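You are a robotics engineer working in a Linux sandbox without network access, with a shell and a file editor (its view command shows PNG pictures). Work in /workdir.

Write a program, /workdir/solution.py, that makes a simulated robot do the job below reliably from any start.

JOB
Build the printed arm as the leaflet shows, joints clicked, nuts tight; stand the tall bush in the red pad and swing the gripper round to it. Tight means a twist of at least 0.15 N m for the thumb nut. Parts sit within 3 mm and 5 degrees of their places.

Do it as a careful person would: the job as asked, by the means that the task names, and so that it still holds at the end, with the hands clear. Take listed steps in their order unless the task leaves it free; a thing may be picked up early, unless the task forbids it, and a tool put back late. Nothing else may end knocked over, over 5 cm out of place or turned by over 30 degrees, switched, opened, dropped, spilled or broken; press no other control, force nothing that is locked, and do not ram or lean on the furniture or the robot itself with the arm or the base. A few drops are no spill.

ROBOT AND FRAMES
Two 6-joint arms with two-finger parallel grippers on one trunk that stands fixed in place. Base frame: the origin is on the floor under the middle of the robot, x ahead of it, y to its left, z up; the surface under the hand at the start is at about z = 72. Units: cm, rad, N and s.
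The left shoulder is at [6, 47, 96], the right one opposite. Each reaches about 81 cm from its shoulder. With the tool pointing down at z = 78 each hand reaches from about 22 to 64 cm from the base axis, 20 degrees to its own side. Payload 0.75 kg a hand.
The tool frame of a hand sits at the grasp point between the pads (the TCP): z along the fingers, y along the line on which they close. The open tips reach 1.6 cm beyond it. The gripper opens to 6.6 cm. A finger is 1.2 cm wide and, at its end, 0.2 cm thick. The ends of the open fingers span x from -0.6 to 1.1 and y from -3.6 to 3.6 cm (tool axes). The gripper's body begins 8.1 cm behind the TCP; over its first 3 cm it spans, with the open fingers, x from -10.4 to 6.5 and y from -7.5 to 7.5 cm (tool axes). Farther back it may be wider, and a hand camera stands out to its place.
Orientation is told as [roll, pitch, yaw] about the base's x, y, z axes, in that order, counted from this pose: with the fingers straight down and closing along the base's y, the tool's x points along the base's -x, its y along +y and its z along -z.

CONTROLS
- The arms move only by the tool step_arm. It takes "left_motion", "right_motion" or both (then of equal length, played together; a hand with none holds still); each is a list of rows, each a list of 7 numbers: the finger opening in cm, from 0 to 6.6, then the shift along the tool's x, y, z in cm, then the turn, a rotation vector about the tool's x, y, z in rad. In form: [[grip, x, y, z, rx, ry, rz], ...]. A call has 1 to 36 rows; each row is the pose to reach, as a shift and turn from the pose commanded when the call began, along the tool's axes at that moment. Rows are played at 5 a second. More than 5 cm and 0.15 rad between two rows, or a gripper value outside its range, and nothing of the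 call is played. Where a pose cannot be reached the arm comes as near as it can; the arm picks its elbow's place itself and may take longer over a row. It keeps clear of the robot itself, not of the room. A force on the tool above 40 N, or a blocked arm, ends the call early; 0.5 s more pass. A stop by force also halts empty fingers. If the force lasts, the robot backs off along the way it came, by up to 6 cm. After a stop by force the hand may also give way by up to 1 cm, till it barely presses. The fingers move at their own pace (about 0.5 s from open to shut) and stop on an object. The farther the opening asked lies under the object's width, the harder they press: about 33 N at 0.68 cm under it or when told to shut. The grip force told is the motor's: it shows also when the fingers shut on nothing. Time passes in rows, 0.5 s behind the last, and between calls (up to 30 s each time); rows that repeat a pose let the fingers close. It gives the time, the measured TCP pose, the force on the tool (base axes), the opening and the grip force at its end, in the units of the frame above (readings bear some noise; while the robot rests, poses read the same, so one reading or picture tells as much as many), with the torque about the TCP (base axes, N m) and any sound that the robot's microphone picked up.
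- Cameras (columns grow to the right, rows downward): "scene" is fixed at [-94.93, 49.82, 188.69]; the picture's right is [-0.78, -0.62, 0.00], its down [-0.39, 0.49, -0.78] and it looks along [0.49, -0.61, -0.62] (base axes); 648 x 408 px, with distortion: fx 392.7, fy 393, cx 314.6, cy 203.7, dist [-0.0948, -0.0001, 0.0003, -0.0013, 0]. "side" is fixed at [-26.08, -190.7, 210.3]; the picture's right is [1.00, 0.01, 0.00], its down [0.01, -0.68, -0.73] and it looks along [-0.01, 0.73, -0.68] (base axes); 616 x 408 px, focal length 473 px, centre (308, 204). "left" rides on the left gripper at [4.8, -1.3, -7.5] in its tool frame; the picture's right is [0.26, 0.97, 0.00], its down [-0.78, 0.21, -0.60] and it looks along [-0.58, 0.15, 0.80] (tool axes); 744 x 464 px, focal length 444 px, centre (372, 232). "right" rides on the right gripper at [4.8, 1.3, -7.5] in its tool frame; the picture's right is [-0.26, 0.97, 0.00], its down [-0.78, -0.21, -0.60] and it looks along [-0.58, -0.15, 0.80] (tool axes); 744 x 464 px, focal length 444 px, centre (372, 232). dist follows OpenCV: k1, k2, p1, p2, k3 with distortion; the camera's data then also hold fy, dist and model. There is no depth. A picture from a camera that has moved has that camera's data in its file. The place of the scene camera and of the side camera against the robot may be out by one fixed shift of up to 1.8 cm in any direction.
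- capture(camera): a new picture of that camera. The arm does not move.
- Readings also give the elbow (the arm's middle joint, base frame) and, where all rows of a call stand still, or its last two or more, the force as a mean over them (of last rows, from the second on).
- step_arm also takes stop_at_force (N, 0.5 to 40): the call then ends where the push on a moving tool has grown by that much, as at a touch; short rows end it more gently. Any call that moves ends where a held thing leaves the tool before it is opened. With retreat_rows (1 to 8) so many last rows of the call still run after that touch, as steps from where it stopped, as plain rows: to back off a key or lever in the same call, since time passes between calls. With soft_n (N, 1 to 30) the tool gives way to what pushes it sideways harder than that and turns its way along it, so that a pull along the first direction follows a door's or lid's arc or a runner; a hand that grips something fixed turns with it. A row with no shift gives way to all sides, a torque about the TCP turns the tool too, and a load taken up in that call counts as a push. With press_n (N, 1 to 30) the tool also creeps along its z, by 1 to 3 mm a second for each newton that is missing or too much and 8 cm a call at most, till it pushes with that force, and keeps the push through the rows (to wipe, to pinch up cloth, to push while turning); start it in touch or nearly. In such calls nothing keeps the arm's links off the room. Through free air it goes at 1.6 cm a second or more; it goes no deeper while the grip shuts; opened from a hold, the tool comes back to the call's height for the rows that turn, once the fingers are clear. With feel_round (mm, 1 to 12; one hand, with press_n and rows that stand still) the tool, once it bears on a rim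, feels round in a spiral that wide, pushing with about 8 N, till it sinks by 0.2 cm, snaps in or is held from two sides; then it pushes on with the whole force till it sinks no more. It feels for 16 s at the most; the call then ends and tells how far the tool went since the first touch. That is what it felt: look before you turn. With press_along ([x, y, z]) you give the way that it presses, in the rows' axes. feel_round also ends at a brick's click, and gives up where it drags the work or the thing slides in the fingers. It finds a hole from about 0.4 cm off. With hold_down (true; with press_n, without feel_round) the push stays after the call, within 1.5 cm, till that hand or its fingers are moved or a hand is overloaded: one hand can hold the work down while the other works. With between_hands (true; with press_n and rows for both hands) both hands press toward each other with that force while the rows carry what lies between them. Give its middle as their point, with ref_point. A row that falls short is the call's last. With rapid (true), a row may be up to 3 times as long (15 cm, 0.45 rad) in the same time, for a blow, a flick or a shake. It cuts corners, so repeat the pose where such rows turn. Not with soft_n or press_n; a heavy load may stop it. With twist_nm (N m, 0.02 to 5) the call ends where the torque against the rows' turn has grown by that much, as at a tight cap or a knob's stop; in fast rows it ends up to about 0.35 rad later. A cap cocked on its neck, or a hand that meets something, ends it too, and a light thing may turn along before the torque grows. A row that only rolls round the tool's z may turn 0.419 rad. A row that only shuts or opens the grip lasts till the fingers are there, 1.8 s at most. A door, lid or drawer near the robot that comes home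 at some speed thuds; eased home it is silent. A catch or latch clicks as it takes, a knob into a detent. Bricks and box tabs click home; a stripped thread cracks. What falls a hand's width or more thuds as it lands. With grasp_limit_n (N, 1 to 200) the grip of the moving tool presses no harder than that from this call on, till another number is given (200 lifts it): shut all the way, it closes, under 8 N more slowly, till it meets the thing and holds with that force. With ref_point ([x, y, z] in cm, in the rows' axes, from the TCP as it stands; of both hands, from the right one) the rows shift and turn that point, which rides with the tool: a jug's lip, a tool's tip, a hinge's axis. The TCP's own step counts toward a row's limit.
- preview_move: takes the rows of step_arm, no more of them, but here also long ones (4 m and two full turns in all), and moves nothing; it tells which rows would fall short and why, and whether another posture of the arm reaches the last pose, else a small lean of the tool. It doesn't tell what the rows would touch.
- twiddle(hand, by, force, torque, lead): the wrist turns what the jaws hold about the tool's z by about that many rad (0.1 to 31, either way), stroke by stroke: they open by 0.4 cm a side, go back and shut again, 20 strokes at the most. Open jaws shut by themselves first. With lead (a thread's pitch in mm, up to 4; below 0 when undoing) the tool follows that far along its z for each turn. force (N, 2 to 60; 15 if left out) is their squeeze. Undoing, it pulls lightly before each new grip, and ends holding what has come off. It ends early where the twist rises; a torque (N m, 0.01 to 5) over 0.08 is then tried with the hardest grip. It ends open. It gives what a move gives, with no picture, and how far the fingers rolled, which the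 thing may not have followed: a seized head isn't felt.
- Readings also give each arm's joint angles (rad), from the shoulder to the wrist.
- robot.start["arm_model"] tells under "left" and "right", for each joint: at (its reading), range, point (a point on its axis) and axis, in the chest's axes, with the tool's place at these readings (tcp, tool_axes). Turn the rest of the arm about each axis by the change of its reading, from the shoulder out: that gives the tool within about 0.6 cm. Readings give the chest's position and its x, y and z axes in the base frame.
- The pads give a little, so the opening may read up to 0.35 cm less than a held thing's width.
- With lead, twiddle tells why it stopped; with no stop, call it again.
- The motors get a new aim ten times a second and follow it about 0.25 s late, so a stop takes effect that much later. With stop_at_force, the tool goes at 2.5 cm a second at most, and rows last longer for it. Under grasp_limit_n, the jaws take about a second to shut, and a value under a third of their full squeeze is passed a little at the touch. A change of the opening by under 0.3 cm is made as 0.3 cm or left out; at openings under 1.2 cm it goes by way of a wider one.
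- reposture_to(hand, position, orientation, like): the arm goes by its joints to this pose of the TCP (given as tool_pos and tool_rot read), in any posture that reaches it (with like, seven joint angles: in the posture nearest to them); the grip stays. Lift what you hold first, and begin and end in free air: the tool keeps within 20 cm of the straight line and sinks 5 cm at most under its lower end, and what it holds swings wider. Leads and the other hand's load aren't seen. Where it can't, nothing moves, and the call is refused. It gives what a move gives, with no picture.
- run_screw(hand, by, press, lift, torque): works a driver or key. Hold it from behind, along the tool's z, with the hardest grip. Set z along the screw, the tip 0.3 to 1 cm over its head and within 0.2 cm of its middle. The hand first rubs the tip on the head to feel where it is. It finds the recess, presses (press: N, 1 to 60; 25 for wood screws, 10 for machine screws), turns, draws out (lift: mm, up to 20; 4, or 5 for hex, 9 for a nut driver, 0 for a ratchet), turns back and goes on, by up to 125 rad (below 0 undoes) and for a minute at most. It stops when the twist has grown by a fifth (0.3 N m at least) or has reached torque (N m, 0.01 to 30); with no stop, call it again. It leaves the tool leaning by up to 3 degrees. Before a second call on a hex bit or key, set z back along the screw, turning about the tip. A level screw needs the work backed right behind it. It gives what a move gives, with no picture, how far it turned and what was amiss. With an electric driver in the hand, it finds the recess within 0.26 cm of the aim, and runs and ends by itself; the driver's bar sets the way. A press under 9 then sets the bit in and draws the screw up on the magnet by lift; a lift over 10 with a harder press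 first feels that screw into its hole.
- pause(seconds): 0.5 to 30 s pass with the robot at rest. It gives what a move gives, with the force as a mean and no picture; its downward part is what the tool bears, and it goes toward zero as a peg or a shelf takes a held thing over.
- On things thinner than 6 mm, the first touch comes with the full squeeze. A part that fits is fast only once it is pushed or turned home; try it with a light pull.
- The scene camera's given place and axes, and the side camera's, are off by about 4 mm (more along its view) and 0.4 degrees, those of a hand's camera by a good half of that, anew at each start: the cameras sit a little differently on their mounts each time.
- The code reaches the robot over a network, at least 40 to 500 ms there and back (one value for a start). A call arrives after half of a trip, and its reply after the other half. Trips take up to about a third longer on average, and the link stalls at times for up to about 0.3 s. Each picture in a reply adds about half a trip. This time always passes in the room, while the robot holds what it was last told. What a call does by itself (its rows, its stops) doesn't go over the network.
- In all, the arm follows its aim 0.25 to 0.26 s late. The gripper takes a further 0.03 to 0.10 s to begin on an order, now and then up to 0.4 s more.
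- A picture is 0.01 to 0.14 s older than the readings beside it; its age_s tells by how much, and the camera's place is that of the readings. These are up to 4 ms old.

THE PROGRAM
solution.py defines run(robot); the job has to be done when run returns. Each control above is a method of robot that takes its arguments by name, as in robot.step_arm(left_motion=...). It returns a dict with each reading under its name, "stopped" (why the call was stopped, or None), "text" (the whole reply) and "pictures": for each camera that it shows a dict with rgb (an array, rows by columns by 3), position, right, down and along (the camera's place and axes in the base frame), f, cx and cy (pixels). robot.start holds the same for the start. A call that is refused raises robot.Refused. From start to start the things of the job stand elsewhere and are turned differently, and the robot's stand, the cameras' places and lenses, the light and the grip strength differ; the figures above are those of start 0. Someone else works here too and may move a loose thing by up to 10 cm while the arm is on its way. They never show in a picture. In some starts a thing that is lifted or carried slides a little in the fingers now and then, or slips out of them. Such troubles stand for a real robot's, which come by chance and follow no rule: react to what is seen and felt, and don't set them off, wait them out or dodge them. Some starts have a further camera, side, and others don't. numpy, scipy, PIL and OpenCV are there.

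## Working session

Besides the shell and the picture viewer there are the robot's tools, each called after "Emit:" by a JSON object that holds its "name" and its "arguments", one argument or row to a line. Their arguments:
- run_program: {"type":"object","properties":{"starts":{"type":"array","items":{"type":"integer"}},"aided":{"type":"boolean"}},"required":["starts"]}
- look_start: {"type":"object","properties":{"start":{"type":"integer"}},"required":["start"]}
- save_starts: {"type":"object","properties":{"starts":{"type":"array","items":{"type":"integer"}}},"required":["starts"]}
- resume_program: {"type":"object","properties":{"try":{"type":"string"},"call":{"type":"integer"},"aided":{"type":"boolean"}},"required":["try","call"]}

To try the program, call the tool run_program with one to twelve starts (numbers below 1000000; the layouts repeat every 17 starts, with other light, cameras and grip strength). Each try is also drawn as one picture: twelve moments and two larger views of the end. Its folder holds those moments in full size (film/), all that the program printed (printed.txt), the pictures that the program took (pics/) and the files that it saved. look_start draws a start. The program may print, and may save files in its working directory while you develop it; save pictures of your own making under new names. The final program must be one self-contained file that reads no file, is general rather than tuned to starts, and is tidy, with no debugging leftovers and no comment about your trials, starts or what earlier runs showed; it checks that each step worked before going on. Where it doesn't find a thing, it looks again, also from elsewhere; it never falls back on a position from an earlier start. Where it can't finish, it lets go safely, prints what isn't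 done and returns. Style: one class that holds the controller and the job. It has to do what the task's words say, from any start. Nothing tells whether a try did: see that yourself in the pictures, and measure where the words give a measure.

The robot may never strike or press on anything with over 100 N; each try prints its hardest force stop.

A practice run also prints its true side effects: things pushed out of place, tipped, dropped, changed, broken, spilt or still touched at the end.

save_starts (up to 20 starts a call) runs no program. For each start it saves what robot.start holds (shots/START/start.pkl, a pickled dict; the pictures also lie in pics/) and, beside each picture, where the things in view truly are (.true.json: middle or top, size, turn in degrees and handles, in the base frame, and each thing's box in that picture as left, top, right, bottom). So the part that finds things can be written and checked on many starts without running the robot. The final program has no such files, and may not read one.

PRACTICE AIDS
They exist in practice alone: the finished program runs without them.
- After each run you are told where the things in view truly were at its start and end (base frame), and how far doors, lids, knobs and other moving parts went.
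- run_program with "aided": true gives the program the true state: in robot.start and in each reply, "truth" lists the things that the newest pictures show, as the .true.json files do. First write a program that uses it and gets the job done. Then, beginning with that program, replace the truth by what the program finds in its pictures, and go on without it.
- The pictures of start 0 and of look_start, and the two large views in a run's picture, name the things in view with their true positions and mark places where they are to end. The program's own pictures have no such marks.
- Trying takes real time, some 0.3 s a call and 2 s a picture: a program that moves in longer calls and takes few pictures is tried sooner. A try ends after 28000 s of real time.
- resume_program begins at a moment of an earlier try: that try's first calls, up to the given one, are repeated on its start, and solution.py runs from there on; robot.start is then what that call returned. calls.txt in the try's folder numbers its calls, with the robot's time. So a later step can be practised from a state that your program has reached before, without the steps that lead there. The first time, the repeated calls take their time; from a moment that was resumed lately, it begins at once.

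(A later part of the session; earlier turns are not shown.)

```bash
cd /workdir; cat src/p6.py
```

```text
    # -------------------------------------------------------------- putting things in place

    def miss(self, task):
        """The twist from a seat to its thing."""
        return twist_of(inverse(task.seat) @ self.between(task.parent, task.name))

    def tool_for(self, task, height):
        """The tool's pose that brings a held thing to a height above its seat."""
        return self.pose(task.parent) @ task.seat @ shift(z=height) @ self.between(task.name, task.hand)

    def watch(self, task, hands=None):
        """Looks with the cameras that attend a task; gives the best score of its thing."""
        best = 0
        for hand in hands or task.eyes:
            view = self.snap(hand)
            if self.borne(task.parent):
                self.find_hub(view)
            best = max(best, self.study(view, [task.parent, task.name]).get(task.name, 0))
        return best

    def post(self, task, name, *others):
        """Brings the other hand's camera to where it best sees how a thing stands to others."""
        pose = self.outlook(OTHER[task.hand], name, others)
        task.eyes = [task.hand]
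        if pose is not None:
            with suppress(Setback):
                self.travel(OTHER[task.hand], pose, OPEN, insist=False)
                task.eyes.append(OTHER[task.hand])
                self.watch(task, task.eyes[1:])
        if self.nodes[task.name].lost:
            raise Setback(f"the {kind_of(task.name)} has fallen")

    def lower(self, task, height, patience=4, aside=(0, 0, 0)):
        axis = -(self.pose(task.parent) @ task.seat)[:3, 2]
        goal = shift(*aside) @ self.tool_for(task, 0)
        return self.advance(task.hand, goal, self.between(task.hand, task.name)[:3, 3], axis, height, patience)

    def upstream(self, task):
        """A small shift against the way in which the soft waist lets a blocked thing slide aside."""
        seat = self.pose(task.parent) @ task.seat
        soft = unit(np.cross(Z, seat[:3, 3] - self.arms[task.hand].shoulder))
        share = -soft @ seat[:3, 2]
        return 0.2 * share * (soft + share * seat[:3, 2])

    def jostle(self, task, amount=1.0):
        """Takes in that a touch may have turned the hub and shifted a thing in the jaws."""
        self.swivel(0, 0.02 * amount)
        if self.nodes[task.name].parent == task.hand:
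            pinch = self.between(task.name, task.hand) @ shift(*PINCH)
            self.loosen(task.name, amount * np.array([0.05, 0.02, 0.05, 0.01, 0.03, 0.01]), pinch)

    def thrust(self, task, force):
        """A push toward a seat; a level one leans the hub on its stop and spares the arm's soft waist."""
        way, point = -(self.pose(task.parent) @ task.seat)[:3, 2], self.pose(task.name)[:3, 3]
        if abs(way[2]) > 0.5:
            return force * way
        lever, soft = (np.cross(Z, point - axis) for axis in (self.pose("hub")[:3, 3], self.arms[task.hand].shoulder))
        push, across = force * (way + 0.5 * lever / (lever @ lever)), soft - (soft @ way) * way
        return push - (push @ soft - np.clip(push @ soft, -WAIST_TORQUE, WAIST_TORQUE)) * across / (across @ across)

    def rock(self, task, force):
        """Keeps pushing a held thing while it is tipped round in a shrinking spiral, so that it doesn't bind."""
        pose, tool = self.pose(task.name), self.tool_for(task, self.miss(task)[2] - 0.3)
        tips = [turn(size * np.array([np.cos(n), np.sin(n), 0])) for n, size in enumerate(np.linspace(0.045, 0, 14))]
        return self.sweep(task.hand, [pose @ tip @ inverse(pose) @ tool for tip in tips], self.arms[task.hand].rest, self.thrust(task, force), 0.2)

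    def press(self, task, least, most):
        """Pushes a held thing toward its seat, harder each time that it stalls."""
        forces = [force for force in (2, 5, *range(FIRM, 30, 3)) if least <= force <= most]
        for _ in range(30):
            height = self.miss(task)[2]
            reply = self.bear(task.hand, self.tool_for(task, height - 0.3), self.thrust(task, forces[0]), self.pose(task.name)[:3, 3])
            self.trace2(task, "bear %d" % forces[0], reply)
            if height - self.miss(task)[2] < 0.06:
                if most > FIRM and not self.sounds and not reply["stopped"]:
                    reply = self.rock(task, forces[0])
                    self.trace2(task, "rock %d" % forces[0], reply)
                forces.pop(0)
            miss = self.miss(task)
            if not forces or self.sounds or reply["stopped"] or norm(miss[:2]) > 0.45 or miss[2] < -0.6:
                break
        self.bear(task.hand, self.pose(task.hand), 0 * Z, self.pose(task.name)[:3, 3], 0.3)
        if "pop" in self.sounds:
            raise RuntimeError(f"a joint came apart when the {task.kind} was pressed")
        self.jostle(task)
        self.watch(task)
        self.trace2(task, "looked")

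    def slide_in(self, task, height, way):
        """Gets a held thing into a gap with sharp edges: sets it down short of the gap, leaning
        forward, and slides it till its leading edge is caught and the rest follows."""
        seat = self.pose(task.parent) @ task.seat
        leaning = amended(task)
        if self.miss(task)[2] < height + 0.3:
            self.glide(task.hand, self.tool_for(task, height + 0.6))
        leaning.seat = shift(*task.seat[:3, 3] + height * Z - 0.17 * way) @ turn(0.07 * np.cross(Z, way)) @ shift(z=-height)
        self.lower(leaning, height + 0.45)
        self.watch(task)
        self.trace2(task, "leaning")
        self.lower(leaning, height - 0.2, patience=2)
        leaning.seat = shift(*0.25 * way) @ leaning.seat
        for force in np.arange(0, 6, 0.6):
            miss = self.miss(task)
            self.trace2(task, "slide %.1f" % force)
            if miss[2] < height - 0.35 or miss[:3] @ way > 0.3:
                break
            self.bear(task.hand, self.tool_for(leaning, miss[2] - 0.3), seat[:3, :3] @ (force * way - 3 * Z), self.pose(task.name)[:3, 3])
        self.jostle(task)
        self.watch(task)
        self.trace2(task, "looked")
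        self.bear(task.hand, self.pose(task.hand), 0 * Z, self.pose(task.name)[:3, 3], 0.3)
        return self.miss(task)[2] < height - 0.25

    def trace2(self, *values):
        pass

    def trace3(self, *values):
        pass

    def bring(self, task):
        """Carries a held thing to just above its seat."""
        self.park(OTHER[task.hand])
        self.travel(task.hand, self.tool_for(task, task.free + HOVER))
        self.check_hold(task.hand, task.name)

    def insert(self, task):
        """Carries a held thing to its seat, pushes it home and lets go."""
        self.bring(task)
        home, clicks = THREAD * ("nut" in task.kind), task.push > FIRM
        for attempt in range(4 if clicks else 6):
            if self.borne(self.nodes[task.parent].parent):
                self.loosen(task.parent, [0.04, 0.04, 0.04, 0.006, 0.006, 0.006], shift(*task.seat[:3, 3]))
            if not attempt:
                self.post(task, task.name, task.parent)
            self.lower(task, task.free + 0.7)
            self.watch(task)
            if attempt or np.diag(self.doubt_between(task.parent, task.name))[:2].max() > 0.07 ** 2:
                self.post(task, task.name, task.parent)
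            self.trace2(task, "above")
            self.sounds.clear()
            if all(any(self.slide_in(task, *ledge) for _ in range(4)) for ledge in task.ledges):
                self.lower(task, 0.3 if task.ledges else max(home + 0.1, task.free - 0.5), 3, self.upstream(task))
                self.trace2(task, "lowered")
                self.press(task, 0, min(FIRM, task.push))
            if clicks and not self.sounds and self.miss(task)[2] < task.free - 0.35:
                self.press(task, FIRM, task.push)
            miss = self.miss(task)
            if "snap" in self.sounds if clicks else miss[2] < home + (0.12 if home else 0.3) and norm(miss[:2]) < 0.3:
                return self.release(task)
            self.glide(task.hand, self.tool_for(task, task.free + 1.3))
            self.jostle(task, 2)
        raise Setback(f"the {task.kind} doesn't go on")

    def lay(self, task):
        """Carries a held thing to a spot on the table and leaves it there."""
        task.eyes = [task.hand]
        self.sounds.clear()
        self.bring(task)
        self.lower(task, 0.1, patience=2)
        self.press(task, 0, task.push)
        self.release(task)

    def release(self, task):
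        """Lets go of a thing at its seat, draws the hand back and looks whether the thing stays."""
        hand, name, node = task.hand, task.name, self.nodes[task.name]
        self.attach(name, task.parent)
        node.seat, self.rests[name] = task.seat, [node.kind.rest]
        self.grip(hand, min(OPEN, self.arms[hand].opening + 0.6))
        self.loosen(name, [0.05, 0.05, 0.1, 0.02, 0.02, 0.02])
        if task.parent == "table":
            pose = self.between("table", name)
            self.loosen(name, [0.1, 0.1, 0.2, 0.1, 0.1, 0.03])
            self.learn("table", name, shift(*pose[:2, 3]) @ turn(bearing(pose[:3, 0]) * Z) @ node.kind.rest,
                       np.diag([0, 0, 1, 1, 1, 0] / ON_TABLE ** 2))
        self.glide(hand, self.pose(hand) @ shift(z=-4))
        score = self.watch(task)
        self.trace2(task, "released")
        self.trace2(task, "score %.2f" % score)
        if node.lost or score < GOOD and task.push <= FIRM:
            self.seek(task)

    def seek(self, task):
        """Looks over the table for a thing that doesn't show well at its seat."""
        pose = self.between(task.parent, task.name)
        self.lose(task.name)
        self.survey([task.name])
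        if task.name in self.things():
            raise Setback(f"the {task.kind} has fallen")
        self.put(task.name, task.parent, pose, [0.1, 0.1, 0.1, 0.02, 0.02, 0.02])

    # -------------------------------------------------------------- nuts

    def strokes_for(self, name, point):
        """The hand, its tilt and the azimuths with which a nut at a point gets the longest stroke."""
        obstacles = self.obstacles([name])
        for spare, fewest in ((0.12, 7), (0.09, 7), (0.06, 5)):
            ways = []
            for hand, tilt in product(self.arms, np.radians([22, 30, 38, 46, 54, 60])):
                azimuths = bearing(point - self.arms[hand].shoulder) + np.radians(np.arange(72, -73, -6))
                tools = np.array([pinching(point, azimuth, tilt) for azimuth in azimuths])
                costs = sum(self.ease(hand, shift(z=rise) @ tools, NUT_OPENING, obstacles, 0.27, spare) for rise in (0, 1.2))
                for span in np.split(np.arange(len(costs)), np.flatnonzero(costs == np.inf)):
                    span = span[costs[span] < np.inf]
                    if len(span) >= fewest:
                        ways.append((len(span) - 6 * tilt, hand, tilt, azimuths[span]))
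            if ways:
                return max(ways, key=lambda way: way[0])[1:]
        raise RuntimeError(f"no room to turn the {kind_of(name)}")

    def sweep(self, hand, poses, rest, force=None, pace=1.0, grip=None):
        """Turns the tool through poses, with the joints' friction allowed for."""
        joints, point = self.joints(hand), carry(poses[0], PINCH)
        path = list(along(self.arms[hand].shoulder, poses, joints))
        corners = [self.reading_for(hand, angles) + rest + FRICTION * np.clip((angles - before) / 0.01, -1, 1)
                   + (0 if force is None else self.strain(hand, angles, force, point)) for before, angles in zip([joints] + path, path)]
        return self.follow(hand, corners, pace, grip, touching=force is not None, rapid=pace > 1)

    def stroke(self, task, path, rest, stage, lean):
        """Turns a gripped nut along a path, stage by stage, while the hand leans the hub on its stop.

        Gives the twist after each stage, the poses that were gone through, and the angle about the
        hub's axis by which the hand was carried off, if that ended the stroke.
        """
        hand, twists = task.hand, []
        lever = np.cross(Z, (self.pose(task.name) - self.pose("hub"))[:3, 3])
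        down = 3 if self.miss(task)[2] > THREAD - 0.1 else 1
        lean, start = lean * lever / (lever @ lever) - down * Z, carry(self.pose(hand), PINCH)
        for end in range(stage, len(path), stage):
            reply = self.sweep(hand, path[end - stage:end + 1], rest, lean, 1.8)
            twists.append(np.dot(reply[hand + "_moment"], path[end][:3, 2]) / path[end][2, 2])
            slid = carry(self.pose(hand), PINCH) - start
            if norm(slid[:2]) > DRAG:
                break
        self.arms[hand].rest = rest
        self.bear(hand, self.pose(hand), 0 * Z, self.pose(task.name)[:3, 3], 1.0)
        self.trace2(task, "end %s slid %s" % (np.round(twists, 2), (10 * slid).round(1)))
        return twists, end, slid @ lever / (lever @ lever) * (norm(slid[:2]) > DRAG)

    def steady(self, hand, poses):
        """Has a hand hold the column, clear of the poses that the other will go through; gives its grip."""
        others = [body for pose in thin(np.array(poses), 6) for body in self.arm_bodies(OTHER[hand], pose)]
        grips = self.column_grips(hand)
        for grip in grips:
            grip.cost += 6 / max(0.01, self.room(hand, backward(self.arms[hand].shoulder, grip.tool)[None], others, 4.0, enough=4)[0])
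        grip = min(grips, key=lambda grip: grip.cost, default=None)
        if grip and grip.cost < 10:
            self.take_column(grip)
            return grip

    def tighten(self, task):
        """Turns a nut down till two strokes running meet the twist of a tight nut, or well past its seat."""
        name, node = task.name, self.nodes[task.name]
        hand, tilt, azimuths = self.strokes_for(name, (self.pose(task.parent) @ task.seat)[:3, 3])
        arm, astray, free, firm, beyond, misses = self.arms[hand], True, [], 0, 0.0, 0
        task.hand, task.eyes = hand, [hand]
        self.put(name, task.parent, task.seat @ shift(z=self.miss(task)[2]), [0.02, 0.02, 0.05, 0.01, 0.01, 0.01])

        def poses():
            return [pinching(self.pose(name)[:3, 3], azimuth, tilt) for azimuth in azimuths]

        def off():
            return norm(carry(self.pose(hand), PINCH) - carry(poses()[0], PINCH))

        self.trace2(task, "strokes %s %.0f %s" % (hand, np.degrees(tilt), np.degrees(azimuths[[0, -1]])))
        self.park(hand)
        helper = self.steady(OTHER[hand], poses()) if task.parent == "bracket" else self.park(OTHER[hand])
        lean = 0 if helper else LEAN
        for count in range(int(30 * PI / np.ptp(azimuths))):
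            if astray:
                self.travel(hand, shift(z=2.5) @ poses()[0], NUT_OPENING, insist=not helper)
                self.watch(task)
                self.advance(hand, poses()[0], PINCH, -Z)
                rest = arm.rest
            elif count % 4 == 0 or free:
                self.watch(task)
            height, end, misses = self.miss(task)[2], 0, misses + 1
< truncated lines 278-317 >
...watch(task)
        self.trace2(task, "looked")
        if not (firm == 2 or beyond > 1.5 * PITCH) or self.miss(task)[2] > 0.12:
            raise Setback(f"the {task.kind} isn't tight")

    # -------------------------------------------------------------- swinging the arm

    def swung(self, angle, pose):
        """A pose, turned about the hub's axis."""
        return self.pose("hub") @ turn(angle * Z) @ inverse(self.pose("hub")) @ pose

    def column_grips(self, hand):
        """The ways in which a hand can hold the column, with their costs and the tool's poses."""
        grasps = [grasp for grasp in grasps_of("column") if grasp.width > 2 and grasp.tilt > 0.9]
        tools = np.array([self.pose("column") @ grasp.pose for grasp in grasps])
        obstacles = self.obstacles(["column"])
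        costs = self.ease_at_work(hand, tools, 5.0, obstacles, tools @ shift(z=-APPROACH)) + self.ease(hand, tools, 5.0, obstacles, 0.2, 0.11) / 4
        return [Record(hand=hand, grasp=grasp, tool=tool, cost=cost) for grasp, tool, cost in zip(grasps, tools, costs) if cost < np.inf]

    def take_column(self, grip):
        self.park(OTHER[grip.hand])
        self.travel(grip.hand, grip.tool @ shift(z=-APPROACH), grip.grasp.opening)
        self.watch(Record(name="column", parent="foot"), [grip.hand])
        self.close_on(grip.hand, "column", grip.grasp)
        self.swivel(0, 0.03)

    def leave_column(self, grip):
        self.grip(grip.hand, grip.grasp.opening)
        self.glide(grip.hand, self.pose(grip.hand) @ shift(z=-APPROACH))
        self.swivel(0, 0.02)

    def turning_grip(self, angle):
        """The grip on the column that turns it farthest toward an angle; its span tells how far."""
        fixed = self.obstacles([name for name in self.things() if self.borne(name)])
        grips, angles = self.column_grips("left") + self.column_grips("right"), np.sign(angle) * np.arange(0, abs(angle) + 0.15, 0.07)
        for grip in grips:
            costs = self.ease(grip.hand, [self.swung(share, grip.tool) for share in angles], 5.0, fixed, 0.5, 0.11)
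            grip.span = abs(angles[np.argmax(np.r_[costs[1:], np.inf] == np.inf)])
        if not grips:
            raise RuntimeError("no way to turn the hub")
        return min(grips, key=lambda grip: grip.cost - 20 * grip.span)

    def swing(self, to_go, tolerance, sight=()):
        """Turns the hub by the column till no angle is left to go; sight is what the other camera watches."""
        for _ in range(6):
            grip = self.turning_grip(to_go())
            hand, left = grip.hand, grip.span
            task = Record(hand=hand, name="column", parent="foot", seat=self.between("foot", "column"), eyes=[hand])
            self.trace2(task, "swing %s %.1f w%.1f t%.0f r%.0f span %.0f go %.1f" % (hand, grip.cost, grip.grasp.width, np.degrees(grip.grasp.tilt), grip.grasp.roll, np.degrees(left), np.degrees(to_go())))
            self.take_column(grip)
            for _ in range(10):
                if sight and abs(to_go()) < 0.15 and len(task.eyes) == 1:
                    self.post(task, *sight)
                self.watch(task)
                if abs(to_go()) < tolerance / 2 or left < 0.02:
                    break
                angle, before = np.clip(to_go() - 0.1 * np.sign(to_go()) * (abs(to_go()) > 0.2), -left, left), self.pose(hand)
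                self.glide(hand, self.swung(angle, before))
                turned = twist_of(self.pose(hand) @ inverse(before))[5]
                left -= turned * np.sign(angle)
                self.swivel(turned, 0.015 + 0.05 * abs(turned))
                self.trace2(task, "swung %.1f %.1f go %.1f" % tuple(np.degrees([angle, turned, to_go()])))
            self.leave_column(grip)
            self.watch(task)
            self.trace2(task, "swing left %.1f" % np.degrees(to_go()))
            if abs(to_go()) < tolerance:
                return task
        raise Setback("the hub doesn't get to its angle")

    def bush_angle(self):
        """How far the hub has to turn to bring the middle of the gripper to the bush."""
        middle = np.mean([carry(self.between("hub", name), [0, -5.5, 0.6]) for name in ("finger 1", "finger 2")], 0)
        return wrap(bearing(self.between("hub", "bush")[:3, 3]) - bearing(middle))

    # -------------------------------------------------------------- ways from the table to a seat

    def spare(self, kind_):
        return [name for name in self.things() if kind_of(name) == kind_ and self.loose(name)]

    def pickings(self, name):
        """The cost of picking a thing up, for each hand and number of a grasp with which that can be done."""
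        costs = {hand: self.pick_costs(hand, name, [self.pose(name)])[0] for hand in self.arms}
        return {(hand, n): cost + self.failures[kind_of(name), hand, n] for hand in costs for n, cost in enumerate(costs[hand]) if cost < np.inf}

    def seatings(self, name, step):
        """The ways straight to a step's seat, for each hand and number of a grasp that has one."""
        seat, ways = self.pose(step.parent) @ step.seat, {}
        for hand, arm in self.arms.items():
            costs, turns = self.seat_costs(hand, name, seat, step.free)
            costs += 12 * max(0, step.push * abs(np.cross(seat[:3, 3] - arm.shoulder, seat[:3, 2])[2]) / WAIST_TORQUE - 1)
            for n in np.flatnonzero(costs < np.inf):
                ways[hand, n] = amended(step, seat=step.seat @ turns[n], cost=costs[n] + self.failures[step.kind, hand, n], passes=[])
        return ways

    def meeting(self, name, grasps):
        """The cost and the best pose of a thing for both hands to hold it at once."""
        left, right = grasps["left"].pose, grasps["right"].pose
        across = unit(right[:3, 2] - left[:3, 2])
        ahead = unit(np.cross(across, np.cross(left[:3, 2] + 0.01 * left[:3, 0], across)))
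        inward = inverse(frame(ahead, across, np.cross(ahead, across), (left[:3, 3] + right[:3, 3]) / 2))
        poses = np.array([shift(x, 0, z) @ turn(yaw * Z) @ turn(pitch * Y) @ inward
                          for (x, z), yaw, pitch in product(((33, 84), (36, 92), (40, 100)), (-0.5, 0, 0.5), np.arange(-3, 3.2, 0.45))])
        body, obstacles = self.nodes[name].kind.body, self.obstacles([name])
        costs = sum(self.ease(hand, poses @ grasp.pose @ shift(z=-back), OPEN, obstacles, spare=0.15) / 2
                    for hand, grasp in grasps.items() for back in (0, APPROACH)) + 0.05 * (poses[:, 2, 3] - 84)
        for grasp in grasps.values():
            lever = np.cross(body.centre - carry(grasp.pose, PINCH), grasp.pose[:3, 1])
            costs += np.abs(poses[:, 2, :3] @ lever)
        costs[np.min([gaps(body, inverse(place) @ poses, other, 3) for other, place in obstacles], 0) < 2.5] = np.inf
        return costs.min(), poses[np.argmin(costs)]

    def passings(self, name, costs, ways):
        """New ways that begin with passing a thing on from one of some grasps, each with its cost, to the other hand."""
        grasps, onward, found = grasps_of(kind_of(name)), costs_of(ways), {}
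        for giver, taker in OTHER.items():
            firsts, seconds = thin(ranked(costs, giver), 24), thin(ranked(onward, taker), 24)
            if len(firsts) and len(seconds):
                pair = [[grasps[n] for n in which] for which in (firsts, seconds)]
                room = apart(*pair) if giver == "left" else apart(*pair[::-1]).T
                later = np.where(room > 0, 0.3 / (np.abs(room) + 0.2), np.inf) + [onward[taker, m] for m in seconds]
                total = later + [[costs[giver, n]] for n in firsts]
                for flat in thin(np.argsort(total, None)[:min(200, np.sum(total < np.inf))], 24):
                    n, m = firsts[flat // len(seconds)], seconds[flat % len(seconds)]
                    cost, pose = self.meeting(name, {giver: grasps[n], taker: grasps[m]})
                    way = amended(ways[taker, m], cost=cost + REGRASP + later.flat[flat], passes=[(taker, m, pose)] + ways[taker, m].passes)
                    found = merged(found, {(giver, n): way})
        return found

    def free_spots(self, name, rest):
        """Poses on the table at which a thing rests well clear of all others."""
        sort, obstacles = self.nodes[name].kind, self.obstacles([name])
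        middle = shift(*-carry(rest, sort.body.centre) * [1, 1, 0]) @ rest
        yaws = np.arange(12) * PI / 6
        poses = np.array([shift(x, y, TABLE) @ turn(yaw * Z) @ middle for x, y, yaw in product(range(30, 51, 5), range(-28, 22, 6), yaws)])
        room = np.min([gaps(sort.body, inverse(place) @ poses, body, 3) for body, place in obstacles], 0)
        return poses[room > 2.5]

    def layings(self, name, costs, ways):
        """New ways that begin with laying a thing, held in one of some grasps, on a spot from which a way leads on."""
        grasps, spots = grasps_of(kind_of(name)), self.free_spots(name, self.nodes[name].kind.rest)
        costs, later = ({key: cost for key, cost in some.items() if grasps[key[1]].from_table} for some in (costs, costs_of(ways)))
        onward, found = np.full(len(spots), np.inf), {}
        for hand in self.arms:
            which = ranked(later, hand)[:12:2]
            totals = self.pick_costs(hand, name, spots, which) + [later[hand, n] for n in which]
            onward = np.minimum(onward, np.min(totals, 1, initial=np.inf))
        good = np.argsort(onward)[:np.sum(onward < np.inf)]
        good = np.r_[good[:30], thin(good[30:], 50)]
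        for hand in self.arms if len(good) else ():
            which = ranked(costs, hand)
            which = np.r_[which[:8], thin(which[8:], 12)]
            for n, totals in zip(which, self.pick_costs(hand, name, spots[good], which).T + onward[good]):
                found[hand, n] = Record(cost=totals.min(), parent="table", seat=shift(z=-TABLE) @ spots[good[np.argmin(totals)]],
                                        free=0.3, push=2, passes=[])
        return merged(found)

    def plan(self, step):
        """The best way toward a step: straight to the seat, else by a spot on the table or through the other hand.

        Where the part can't be gripped at all, the plan has no holds.
        """
        names, grasps = self.spare(step.kind), grasps_of(step.kind)
        ways, picks = self.seatings(names[0], step), {name: self.pickings(name) for name in names}
        if not ways:
            raise Setback(f"no way to the seat of the {step.kind}")
        name = min(names, key=lambda name: (cheapest(picks[name], ways)[0], -len(picks[name])))
        picks = picks[name]
        usual = {(hand, n): 0.5 * (grasp.cost + grasp.tilt) for hand in self.arms for n, grasp in enumerate(grasps) if grasp.from_table}
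        for widen in (None, self.passings, self.layings) if picks else ():
            ways = merged(ways, widen(name, usual, ways)) if widen else ways
            if cheapest(picks, ways)[0] > min(picks.values()) + min(costs_of(ways).values()) + REGRASP:
                ways = merged(ways, self.layings(name, picks, ways))
            if cheapest(picks, ways)[0] == np.inf:
                ways = merged(ways, self.passings(name, picks, ways))
            cost, key = cheapest(picks, ways)
            if key:
                holds = [(*key, None), *ways[key].passes]
                return amended(ways[key], kind=step.kind, name=name, cost=cost, holds=holds, hand=holds[-1][0])
        return Record(name=name, holds=[])

    # -------------------------------------------------------------- the job

    def fetch(self, step):
        """Finds a part for a step, and carries it on: to its seat, or to a better spot on the table."""
        if not self.spare(step.kind):
            self.survey([name for name in self.missing() if kind_of(name) == step.kind][:1])
        for name in self.spare(step.kind):
            if len(self.rests[name]) > 1:
                self.inspect(name)
        if not self.spare(step.kind):
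            raise Setback(f"the {step.kind} isn't to be found")
        task = self.task = self.plan(step)
        if not task.holds:
            return self.drag(task.name)
        self.trace2(task, "plan")
        for hand, n, pose in task.holds:
            self.failures[step.kind, hand, n] += 1
            grasp = grasps_of(step.kind)[n]
            self.pick(hand, task.name, grasp) if pose is None else self.take_over(hand, task.name, grasp, pose)
        self.trace2(task, "picked")
        self.lay(task) if task.parent == "table" else self.insert(task)

    def seated(self, step):
        """Whether the part that was last taken up is at a step's seat."""
        return self.task and self.nodes[self.task.name].parent == step.parent

    def mount(self, step):
        """Does a step of the leaflet, or what is left of it."""
        if step.kind != "bush" and self.borne("column") and self.hub_angle() < -0.09 and not self.seated(step):
            self.swing(lambda: -self.hub_angle(), 0.04)
        for _ in range(5):
            if not self.seated(step):
                self.fetch(step)
        if not self.seated(step):
            raise Setback(f"the {step.kind} doesn't get to its seat")
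        if "nut" in step.kind:
            self.tighten(self.task)

    def serve(self):
        """Swings the gripper round to the bush, and looks whether that still stands."""
        if not self.seated(STEPS[-1]):
            self.swing(lambda: -self.hub_angle(), 0.04)
            self.mount(STEPS[-1])
        self.task.eyes = self.swing(self.bush_angle, 0.015, ("bush", "finger 1", "finger 2")).eyes
        if len(self.task.eyes) > 1 and self.watch(self.task) < GOOD:
            self.seek(self.task)

    def persist(self, action, *arguments):
        """Does something; after a setback, frees the hands and tries again."""
        for attempt in range(6):
            try:
                if attempt:
                    self.recover()
                return action(*arguments)
            except Setback as setback:
                print("Setback:", setback)
                self.trace3(setback)
        raise RuntimeError("too many setbacks")

    def work(self):
        done = 0
        try:
            self.survey(NAMES, thorough=True)
            if "stand" not in self.nodes:
                raise RuntimeError("the stand isn't to be found")
            for step in STEPS:
                self.task = None
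                self.failures.clear()
                self.persist(self.mount, step)
                done += 1
            self.persist(self.serve)
            print("The arm is built, and its gripper is at the bush.")
        except (RuntimeError, self.robot.Refused) as trouble:
            print(f"Stopped: {trouble}. Not done:", *(step.kind + "," for step in STEPS[done:]), "the swing to the bush.")
        with suppress(Setback, RuntimeError, self.robot.Refused):
            self.persist(self.recover)


def run(robot):
    ArmBuilder(robot).work()
```

```bash
cd /workdir; cat src/p5.py; sed -n 276,320p src/p6.py
```

```text
    # -------------------------------------------------------------- finding things

    def missing(self):
        return [name for name in NAMES if name not in self.things()]

    def scan(self, view):
        """Tracks what a picture shows, and searches it for what is missing."""
        if not self.arms[view.hand].calibrated:
            self.calibrate(view)
        self.study(view, ["stand"])
        if "stand" not in self.nodes:
            self.search(view, ["stand"])
        if "stand" in self.nodes and self.missing():
            self.search(view, self.missing())

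    def survey(self, wanted, thorough=False):
        """Looks over the table till the wanted things are found, each round from other sides."""
        for lap, (swing, reach) in enumerate(((0, 36), (0.5, 40), (-0.4, 32))):
            for hand, side in (("right", -1), ("left", 1)):
                for x, y, azimuth, tilt in SURVEY:
                    if not set(wanted) & set(self.missing()) and (lap or not thorough):
                        return
                    pose = self.facing(hand, np.array([x, side * y, TABLE]), reach, pointing(-side * (azimuth + swing), tilt))
                    if self.ease(hand, [pose])[0] < np.inf:
                        with suppress(Setback):
                            self.park(OTHER[hand])
                            self.travel(hand, pose, OPEN)
                            self.scan(self.snap(hand))

    def inspect(self, name):
        """Tells from several near views on which side a fallen thing lies."""
        sort, rests = self.nodes[name].kind, self.rests[name]
        point, merits, views = carry(self.pose(name), sort.body.centre), np.zeros(len(rests)), 0
        for hand in sorted(self.arms, key=lambda hand: norm(point - self.arms[hand].shoulder)):
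            radial = bearing(point - self.arms[hand].shoulder)
            tools = np.array([self.facing(hand, point, 15 + 2 * sort.body.radius, pointing(radial + swing, tilt), 130)
                              for swing in np.linspace(-1.5, 1.5, 7) for tilt in (-0.2, 0.1)])
            for tool in thin(tools[self.ease(hand, tools) < np.inf], 4 - views) if views < 4 else ():
                self.park(OTHER[hand])
                self.travel(hand, tool, OPEN)
                self.nodes[name].lost, view, views = True, self.snap(hand), views + 1
                self.study(view)
                found = [result for result in self.sightings(view, sort, rests)
                         if norm(carry(self.pose(view.camera) @ result.pose, sort.body.centre) - point) < 2]
                merits += [max([0] + [(result.score - GOOD) * np.sqrt(len(result.edges)) for result in found if result.rest is rest])
                           for rest in rests]
                self.nodes[name].lost = False
        if merits.any():
            self.trace3("inspected %s %s" % (name, merits.round(1)))
            self.rests[name], self.nodes[name].lost = [rests[np.argmax(merits)]], True
            self.search(view, [name])
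            self.survey([name])

    # -------------------------------------------------------------- planning

    def ease(self, hand, poses, opening=OPEN, obstacles=None, least=1.5, spare=0.0):
        """A cost for each pose of the tool; infinite where it is out of reach, without the least room,
        or without so much bend to spare in elbow and wrist."""
        shoulder, obstacles = self.arms[hand].shoulder, self.obstacles() if obstacles is None else obstacles
        poses, bend = np.array(poses), self.bend(hand, STRETCHED)
        reached = norm(carry(poses, [-HAND * Z])[:, 0] - shoulder, axis=1) < UPPER_ARM + FOREARM
        joints, costs = np.zeros((len(poses), 6)), np.full(len(poses), np.inf)
        for n in np.flatnonzero(reached):
            joints[n] = backward(shoulder, poses[n])
            reading = joints[n] - bend
            if slack(reading) > 0.02 and slack(reading - spare * BENDS) > 0:
                costs[n] = 0.25 / (slack(reading) + 0.1) + 25 * max(0, 0.95 - reading[2]) ** 2
        good = np.flatnonzero(costs < np.inf)
        if len(good):
            room = self.room(hand, joints[good], obstacles, opening)
            costs[good] += np.where(room > least, 0.6 / np.maximum(room, 0.01), np.inf)
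        return costs

    def ease_at_work(self, hand, tools, opening, obstacles, away):
        """Like ease, for a hand whose fingertips have to come very near things; away are the poses that it comes from."""
        costs = np.zeros(len(tools))
        for weight, poses, least in ((0.2, tools, 0.05), (0.8, tools @ shift(z=-1.3), 0.3), (0.3, away, 0.3)):
            good = costs < np.inf
            if good.any():
                costs[good] += weight * self.ease(hand, poses[good], opening, obstacles, least)
        return costs

    def pick_costs(self, hand, name, poses, which=None):
        """The cost of gripping a thing that lies at each of some poses, in each way or in some."""
        grasps, poses = grasps_of(kind_of(name)), np.array(poses)
        grasps = grasps if which is None else [grasps[n] for n in which]
        obstacles, costs = self.obstacles([name]), np.zeros((len(poses), len(grasps)))
        for opening in {grasp.opening for grasp in grasps}:
            alike = [n for n, grasp in enumerate(grasps) if grasp.opening == opening]
            tools = (poses[:, None] @ np.array([grasps[n].pose for n in alike])).reshape(-1, 4, 4)
            costs[:, alike] = self.ease_at_work(hand, tools, opening, obstacles, tools @ shift(z=-APPROACH)).reshape(len(poses), -1)
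        return costs + [0.5 * grasp.cost + 0.1 * grasp.roll for grasp in grasps]

    def seat_costs(self, hand, name, seat, free):
        """For each way to hold a thing, the least cost of seating it, and the seat's turn for that."""
        grasps, turns = grasps_of(kind_of(name)), twins(kind_of(name))
        obstacles, up = self.obstacles([name]), seat[:3, 2]
        costs = np.full((len(grasps), len(turns)), np.inf)
        for width in {grasp.width for grasp in grasps if grasp.cost < 3}:
            which = [n for n, grasp in enumerate(grasps) if grasp.width == width and grasp.cost < 3]
            tools = np.array([seat @ twin @ grasps[n].pose for n in which for twin in turns])
            _, first, again = np.unique(tools.round(3) + 0.0, axis=0, return_index=True, return_inverse=True)
            cost = self.ease_at_work(hand, tools[first], width + 0.4, obstacles, shift(*(free + HOVER) * up) @ tools[first])
            costs[which] = cost[again.ravel()].reshape(len(which), -1)
        costs += np.array([grasp.cost + 0.3 * grasp.roll for grasp in grasps])[:, None]
        return costs.min(1), [turns[n] for n in costs.argmin(1)]

    def outlook(self, hand, name, others):
        """A pose from which a hand's camera best tells how a thing stands to others."""
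        poses = {thing: self.pose(thing) for thing in (name, *others)}
        point = poses[name][:3, 3]
        radial = bearing(point - self.arms[hand].shoulder)
        tools = np.array([self.facing(hand, point, reach, pointing(radial + swing, tilt, roll), 190)
                          for swing in np.linspace(-1.5, 1.5, 11) for reach in (16, 22)
                          for tilt, roll in ((0.15, 0), (0.5, 0), (0.85, 0), (1.0, PI), (1.45, PI))])
        costs = self.ease(hand, tools, least=2.2)
        good = np.flatnonzero(costs < np.inf)
        joints = np.array([backward(self.arms[hand].shoulder, tools[n]) for n in good]).reshape(-1, 6)
        good = good[self.room(hand, joints, self.other_arm(hand), OPEN, enough=4.5) > 4] if len(good) else good
        prior = inverse(self.doubt_between(others[0], name) + 1e-8 * np.eye(6))
        view, best = self.arms[hand].view, (np.inf, None)
        for n in good:
            camera, infos = tools[n] @ self.nodes[hand + " camera"].local, []
            for thing, pose in poses.items():
                seen = inverse(camera) @ pose
                edges = self.shown(view, self.nodes[thing].kind.body, seen, self.blockers(camera, hand, thing), 120)
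                axes = adjoint(inverse(pose) @ poses[name])
                info = information(seen, edges, edge_terms(view, seen, edges)[2], 0.5)[0] if len(edges) > 12 else 0 * prior
                infos.append(axes.T @ info @ axes + np.eye(6))
            doubt = inverse(0.3 * prior + inverse(inverse(infos[0]) + inverse(sum(infos[1:]))))
            cost = np.sqrt(np.diag(doubt) @ [1, 1, 0.3, 2, 2, 4]) + 0.004 * costs[n]
            best = min(best, (cost, n), key=lambda entry: entry[0])
        return None if best[1] is None else tools[best[1]]

    # -------------------------------------------------------------- taking things up

    def confirm(self, hand, name):
        """Whether a thing is seen where it was; a thing that looks much alike both ways round is tried both ways."""
        view, node = self.snap(hand), self.nodes[name]
        if kind_of(name) in ("foot", "column", "bracket"):
            results = [self.track(view, name, [0.1, 0.1, 0, 0, 0, 0.03], start) for start in (HERE, turn(PI * Z))]
            if all(results) and results[1].score > results[0].score + 0.01:
                self.put(name, "table", self.between("table", name) @ turn(PI * Z), np.zeros(6))
                self.skid(name, 0.2)
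        score = self.study(view, [name]).get(name, 0)
        if score < 0.8 * node.kind.score:
            node.lost = True
            self.search(view, self.missing())
            return False
        return True

    def close_on(self, hand, name, grasp):
        """From in front of a thing, moves in and shuts the jaws on it."""
        arm = self.arms[hand]
        self.glide(hand, self.pose(name) @ grasp.pose @ shift(z=-1.6), grip=grasp.opening)
        if self.look(hand, [name]).get(name, 1) < 0.2 and self.loose(name) or self.nodes[name].lost:
            self.nodes[name].lost = True
            raise Setback(f"the {kind_of(name)} is gone from its place")
        tool = self.pose(name) @ grasp.pose
        self.advance(hand, tool, PINCH, tool[:3, 2], patience=2)
        self.grip(hand, 0)
        if abs(arm.opening - grasp.width + 0.15) > 0.4:
            self.grip(hand, grasp.opening)
            self.glide(hand, self.pose(hand) @ shift(z=-APPROACH))
            if self.loose(name):
                self.skid(name, 0.3)
            raise Setback(f"the jaws missed the {kind_of(name)}")

    def hold(self, hand, name, grasp):
        """Takes in that a thing is now held in a grasp."""
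        self.arms[hand].width, self.nodes[name].score = self.arms[hand].opening, 0.0
        self.attach(name, hand)
        pinch = grasp.pose @ shift(*PINCH)
        self.loosen(name, [0.08, 0.3, 0.08, 0.05, 0.04, 0.05], pinch)
        rows = adjoint(inverse(pinch))[[1, 3, 5]] / [[0.04], [0.02], [0.02]]
        self.learn(hand, name, inverse(grasp.pose), rows.T @ rows)

    def pick(self, hand, name, grasp):
        tool = self.pose(name) @ grasp.pose
        self.park(OTHER[hand])
        self.travel(hand, tool @ shift(z=-APPROACH), OPEN)
        if not self.confirm(hand, name) or norm(self.pose(name) @ grasp.pose - tool) > 1.5:
            raise Setback(f"the {kind_of(name)} has been moved")
        self.close_on(hand, name, grasp)
        self.hold(hand, name, grasp)
        self.glide(hand, shift(z=3) @ self.pose(hand))
        self.check_hold(hand, name)

    def take_over(self, hand, name, grasp, pose):
        """Has the other hand bring a thing to a pose in the air, and takes it from there."""
        giver = OTHER[hand]
        self.park(hand)
        self.travel(giver, pose @ self.between(name, giver))
        self.check_hold(giver, name)
        self.travel(hand, self.pose(name) @ grasp.pose @ shift(z=-APPROACH), OPEN, insist=False)
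        self.look(hand, [name])
        self.close_on(hand, name, grasp)
        self.hold(hand, name, grasp)
        self.grip(giver, min(OPEN, self.arms[giver].opening + 1.4))
        self.glide(giver, self.pose(giver) @ shift(z=-APPROACH))
        self.check_hold(hand, name)
        self.look(giver, [name])

    def check_hold(self, hand, name):
        """Looks where a held thing sits in the jaws now."""
        view, node, pinch = self.snap(hand), self.nodes[name], self.between(name, hand) @ shift(*PINCH)
        self.loosen(name, [0.03, 0.01, 0.03, 0.004, 0.015, 0.004], pinch)
        result = self.track(view, name)
        if result and result.score < max(0.85 * node.score, 0.75 * node.kind.score):
            self.loosen(name, [0.25, 0.02, 0.25, 0.02, 0.12, 0.02], pinch)
        node.score = self.study(view, [name]).get(name, 0)

    def drag(self, name):
        """Draws a thing that can't be gripped where it lies into the open, with the shut jaws pressed on its top."""
        body, pose, obstacles = self.nodes[name].kind.body, self.pose(name), self.obstacles([name])
        corners = carry(pose, body.pieces[0])
        top, ways = np.r_[corners.mean(0)[:2], corners[:, 2].max()], []
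        tools = np.array([pinching(top, *way, low=0) for way in product(np.arange(12) * PI / 6, (0, 0.3, 0.6, 0.9), (0, PI))])
        for angle, hand in product(np.arange(12) * PI / 6, self.arms):
            move = 4 * np.array([np.cos(angle), np.sin(angle), 0])
            poses = np.array([shift(*share * move) @ pose for share in (0, 0.15, 0.5, 1)])
            room = np.min([gaps(body, inverse(place) @ poses, other, 3) for other, place in obstacles], 0)
            if room.min() > min(room[0] - 0.1, 0.5):
                costs = sum(self.ease(hand, shift(*step) @ tools, 0, obstacles, 0.15) for step in (2 * Z, 0 * Z, move / 2, move))
                ways.append((0.1 * costs.min() - room[-1] + 0.2 * norm((top + move)[:2] - MIDDLE), hand, tools[np.argmin(costs)], move))
        cost, hand, tool, move = min(ways, key=lambda way: way[0], default=[np.inf] * 4)
        if cost == np.inf:
            raise RuntimeError(f"no way to hold the {kind_of(name)}")
        self.trace3("drag %s %s %.1f %s" % (name, hand, cost, move))
        self.park(OTHER[hand])
        self.travel(hand, shift(z=2) @ tool, OPEN)
        self.look(hand, [name])
        tool = self.pose(name) @ inverse(pose) @ tool
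        self.grip(hand, 0)
        self.advance(hand, shift(z=-0.3) @ tool, TIP, -Z, patience=2)
        self.bear(hand, self.pose(hand), -4 * Z, top)
        self.glide(hand, shift(*move) @ self.pose(hand), 0.2, push=(-4 * Z, top + move / 2))
        self.glide(hand, shift(z=3) @ self.pose(hand))
        self.nodes[name].lost = True

    def put_down(self, hand, name):
        """Leaves a held thing on a free spot of the table, on any side that the grip allows."""
        obstacles, opening = self.obstacles(), min(OPEN, self.arms[hand].opening + 0.6)
        for rise, rest in product((0, 0.7, 2, 5), rests_of(kind_of(name))):
            tools = shift(z=rise) @ self.free_spots(name, rest) @ self.between(name, hand)
            costs = self.ease_at_work(hand, tools, opening, obstacles, shift(z=3) @ tools)
            if np.any(costs < np.inf):
                self.travel(hand, shift(z=3) @ tools[np.argmin(costs)])
                self.advance(hand, shift(z=-0.1) @ tools[np.argmin(costs)], PINCH, -Z, patience=2)
                break
        self.lose(name)
        self.grip(hand, opening)
        self.glide(hand, self.pose(hand) @ shift(z=-4))

    def recover(self):
        """Frees both hands and parks them."""
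        for hand, arm in self.arms.items():
            if arm.grip == 0 and not self.held(hand):
                self.grip(hand, min(OPEN, arm.opening + 1))
                self.glide(hand, self.pose(hand) @ shift(z=-4))
        for hand in self.arms:
            for name in self.held(hand):
                self.put_down(hand, name)
        with suppress(Setback):
            self.park("left")
        self.park("right")
        self.park("left")
                self.watch(task)
            height, end, misses = self.miss(task)[2], 0, misses + 1
            if off() < 0.45:
                self.grip(hand, 0)
            if abs(arm.opening - 2.07) < 0.2:
                staged, misses = bool(free) or height < 0.17, 0
                twists, end, carried = self.stroke(task, poses(), rest, *((3, lean) if staged else (len(azimuths) - 1, lean / 3)))
                if staged and len(free) < 3:
                    free.append(np.mean(twists))
                hard = carried < 0 or carried and helper or staged and np.mean(twists) > np.mean(free) + TWIST
                firm = firm + 1 if hard and height < 0.08 else 0
                sunk = PITCH * (azimuths[0] - azimuths[end]) / 2 / PI
                beyond = beyond + sunk if height < 0.04 else 0
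                node.local = node.local @ shift(z=-np.clip(height, 0, sunk))
                self.loosen(name, [0, 0, 0.01, 0, 0, 0])
                if staged:
                    self.grip(hand, NUT_OPENING)
                if carried and not helper:
                    self.swivel(carried, 0.4 * carried)
                    self.watch(task)
            elif misses > 2 and arm.opening < 1.2:
                self.lose(name)
                raise Setback(f"the {task.kind} has come off its stud")
            elif misses > 5:
                raise Setback(f"the jaws keep missing the {task.kind}")
            else:
                self.swivel(0, 0.1)
            self.jostle(task, 0.5)
            if firm == 2 or beyond > 1.5 * PITCH:
                break
            self.sweep(hand, poses()[end::-1], rest, None, 1.8, NUT_OPENING)
            rest, astray = (rest + arm.rest) / 2, off() > 0.35 or not end
            self.trace2(task, "back %.1f firm %d" % (10 * off(), firm))
            if astray:
                self.glide(hand, shift(z=2) @ self.pose(hand))
        self.glide(hand, shift(z=3) @ self.pose(hand), grip=NUT_OPENING)
        if helper:
            self.leave_column(helper)
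        self.loosen(name, [0, 0, 0.1, 0, 0, 0])
        for clamped in ("clamp", "motor") if task.parent == "bracket" else ():
            self.put(clamped, "bracket", self.nodes[clamped].seat, [0.04, 0.04, 0.05, 0.015, 0.015, 0.015])
        self.watch(task)
        self.trace2(task, "looked")
        if not (firm == 2 or beyond > 1.5 * PITCH) or self.miss(task)[2] > 0.12:
            raise Setback(f"the {task.kind} isn't tight")
```

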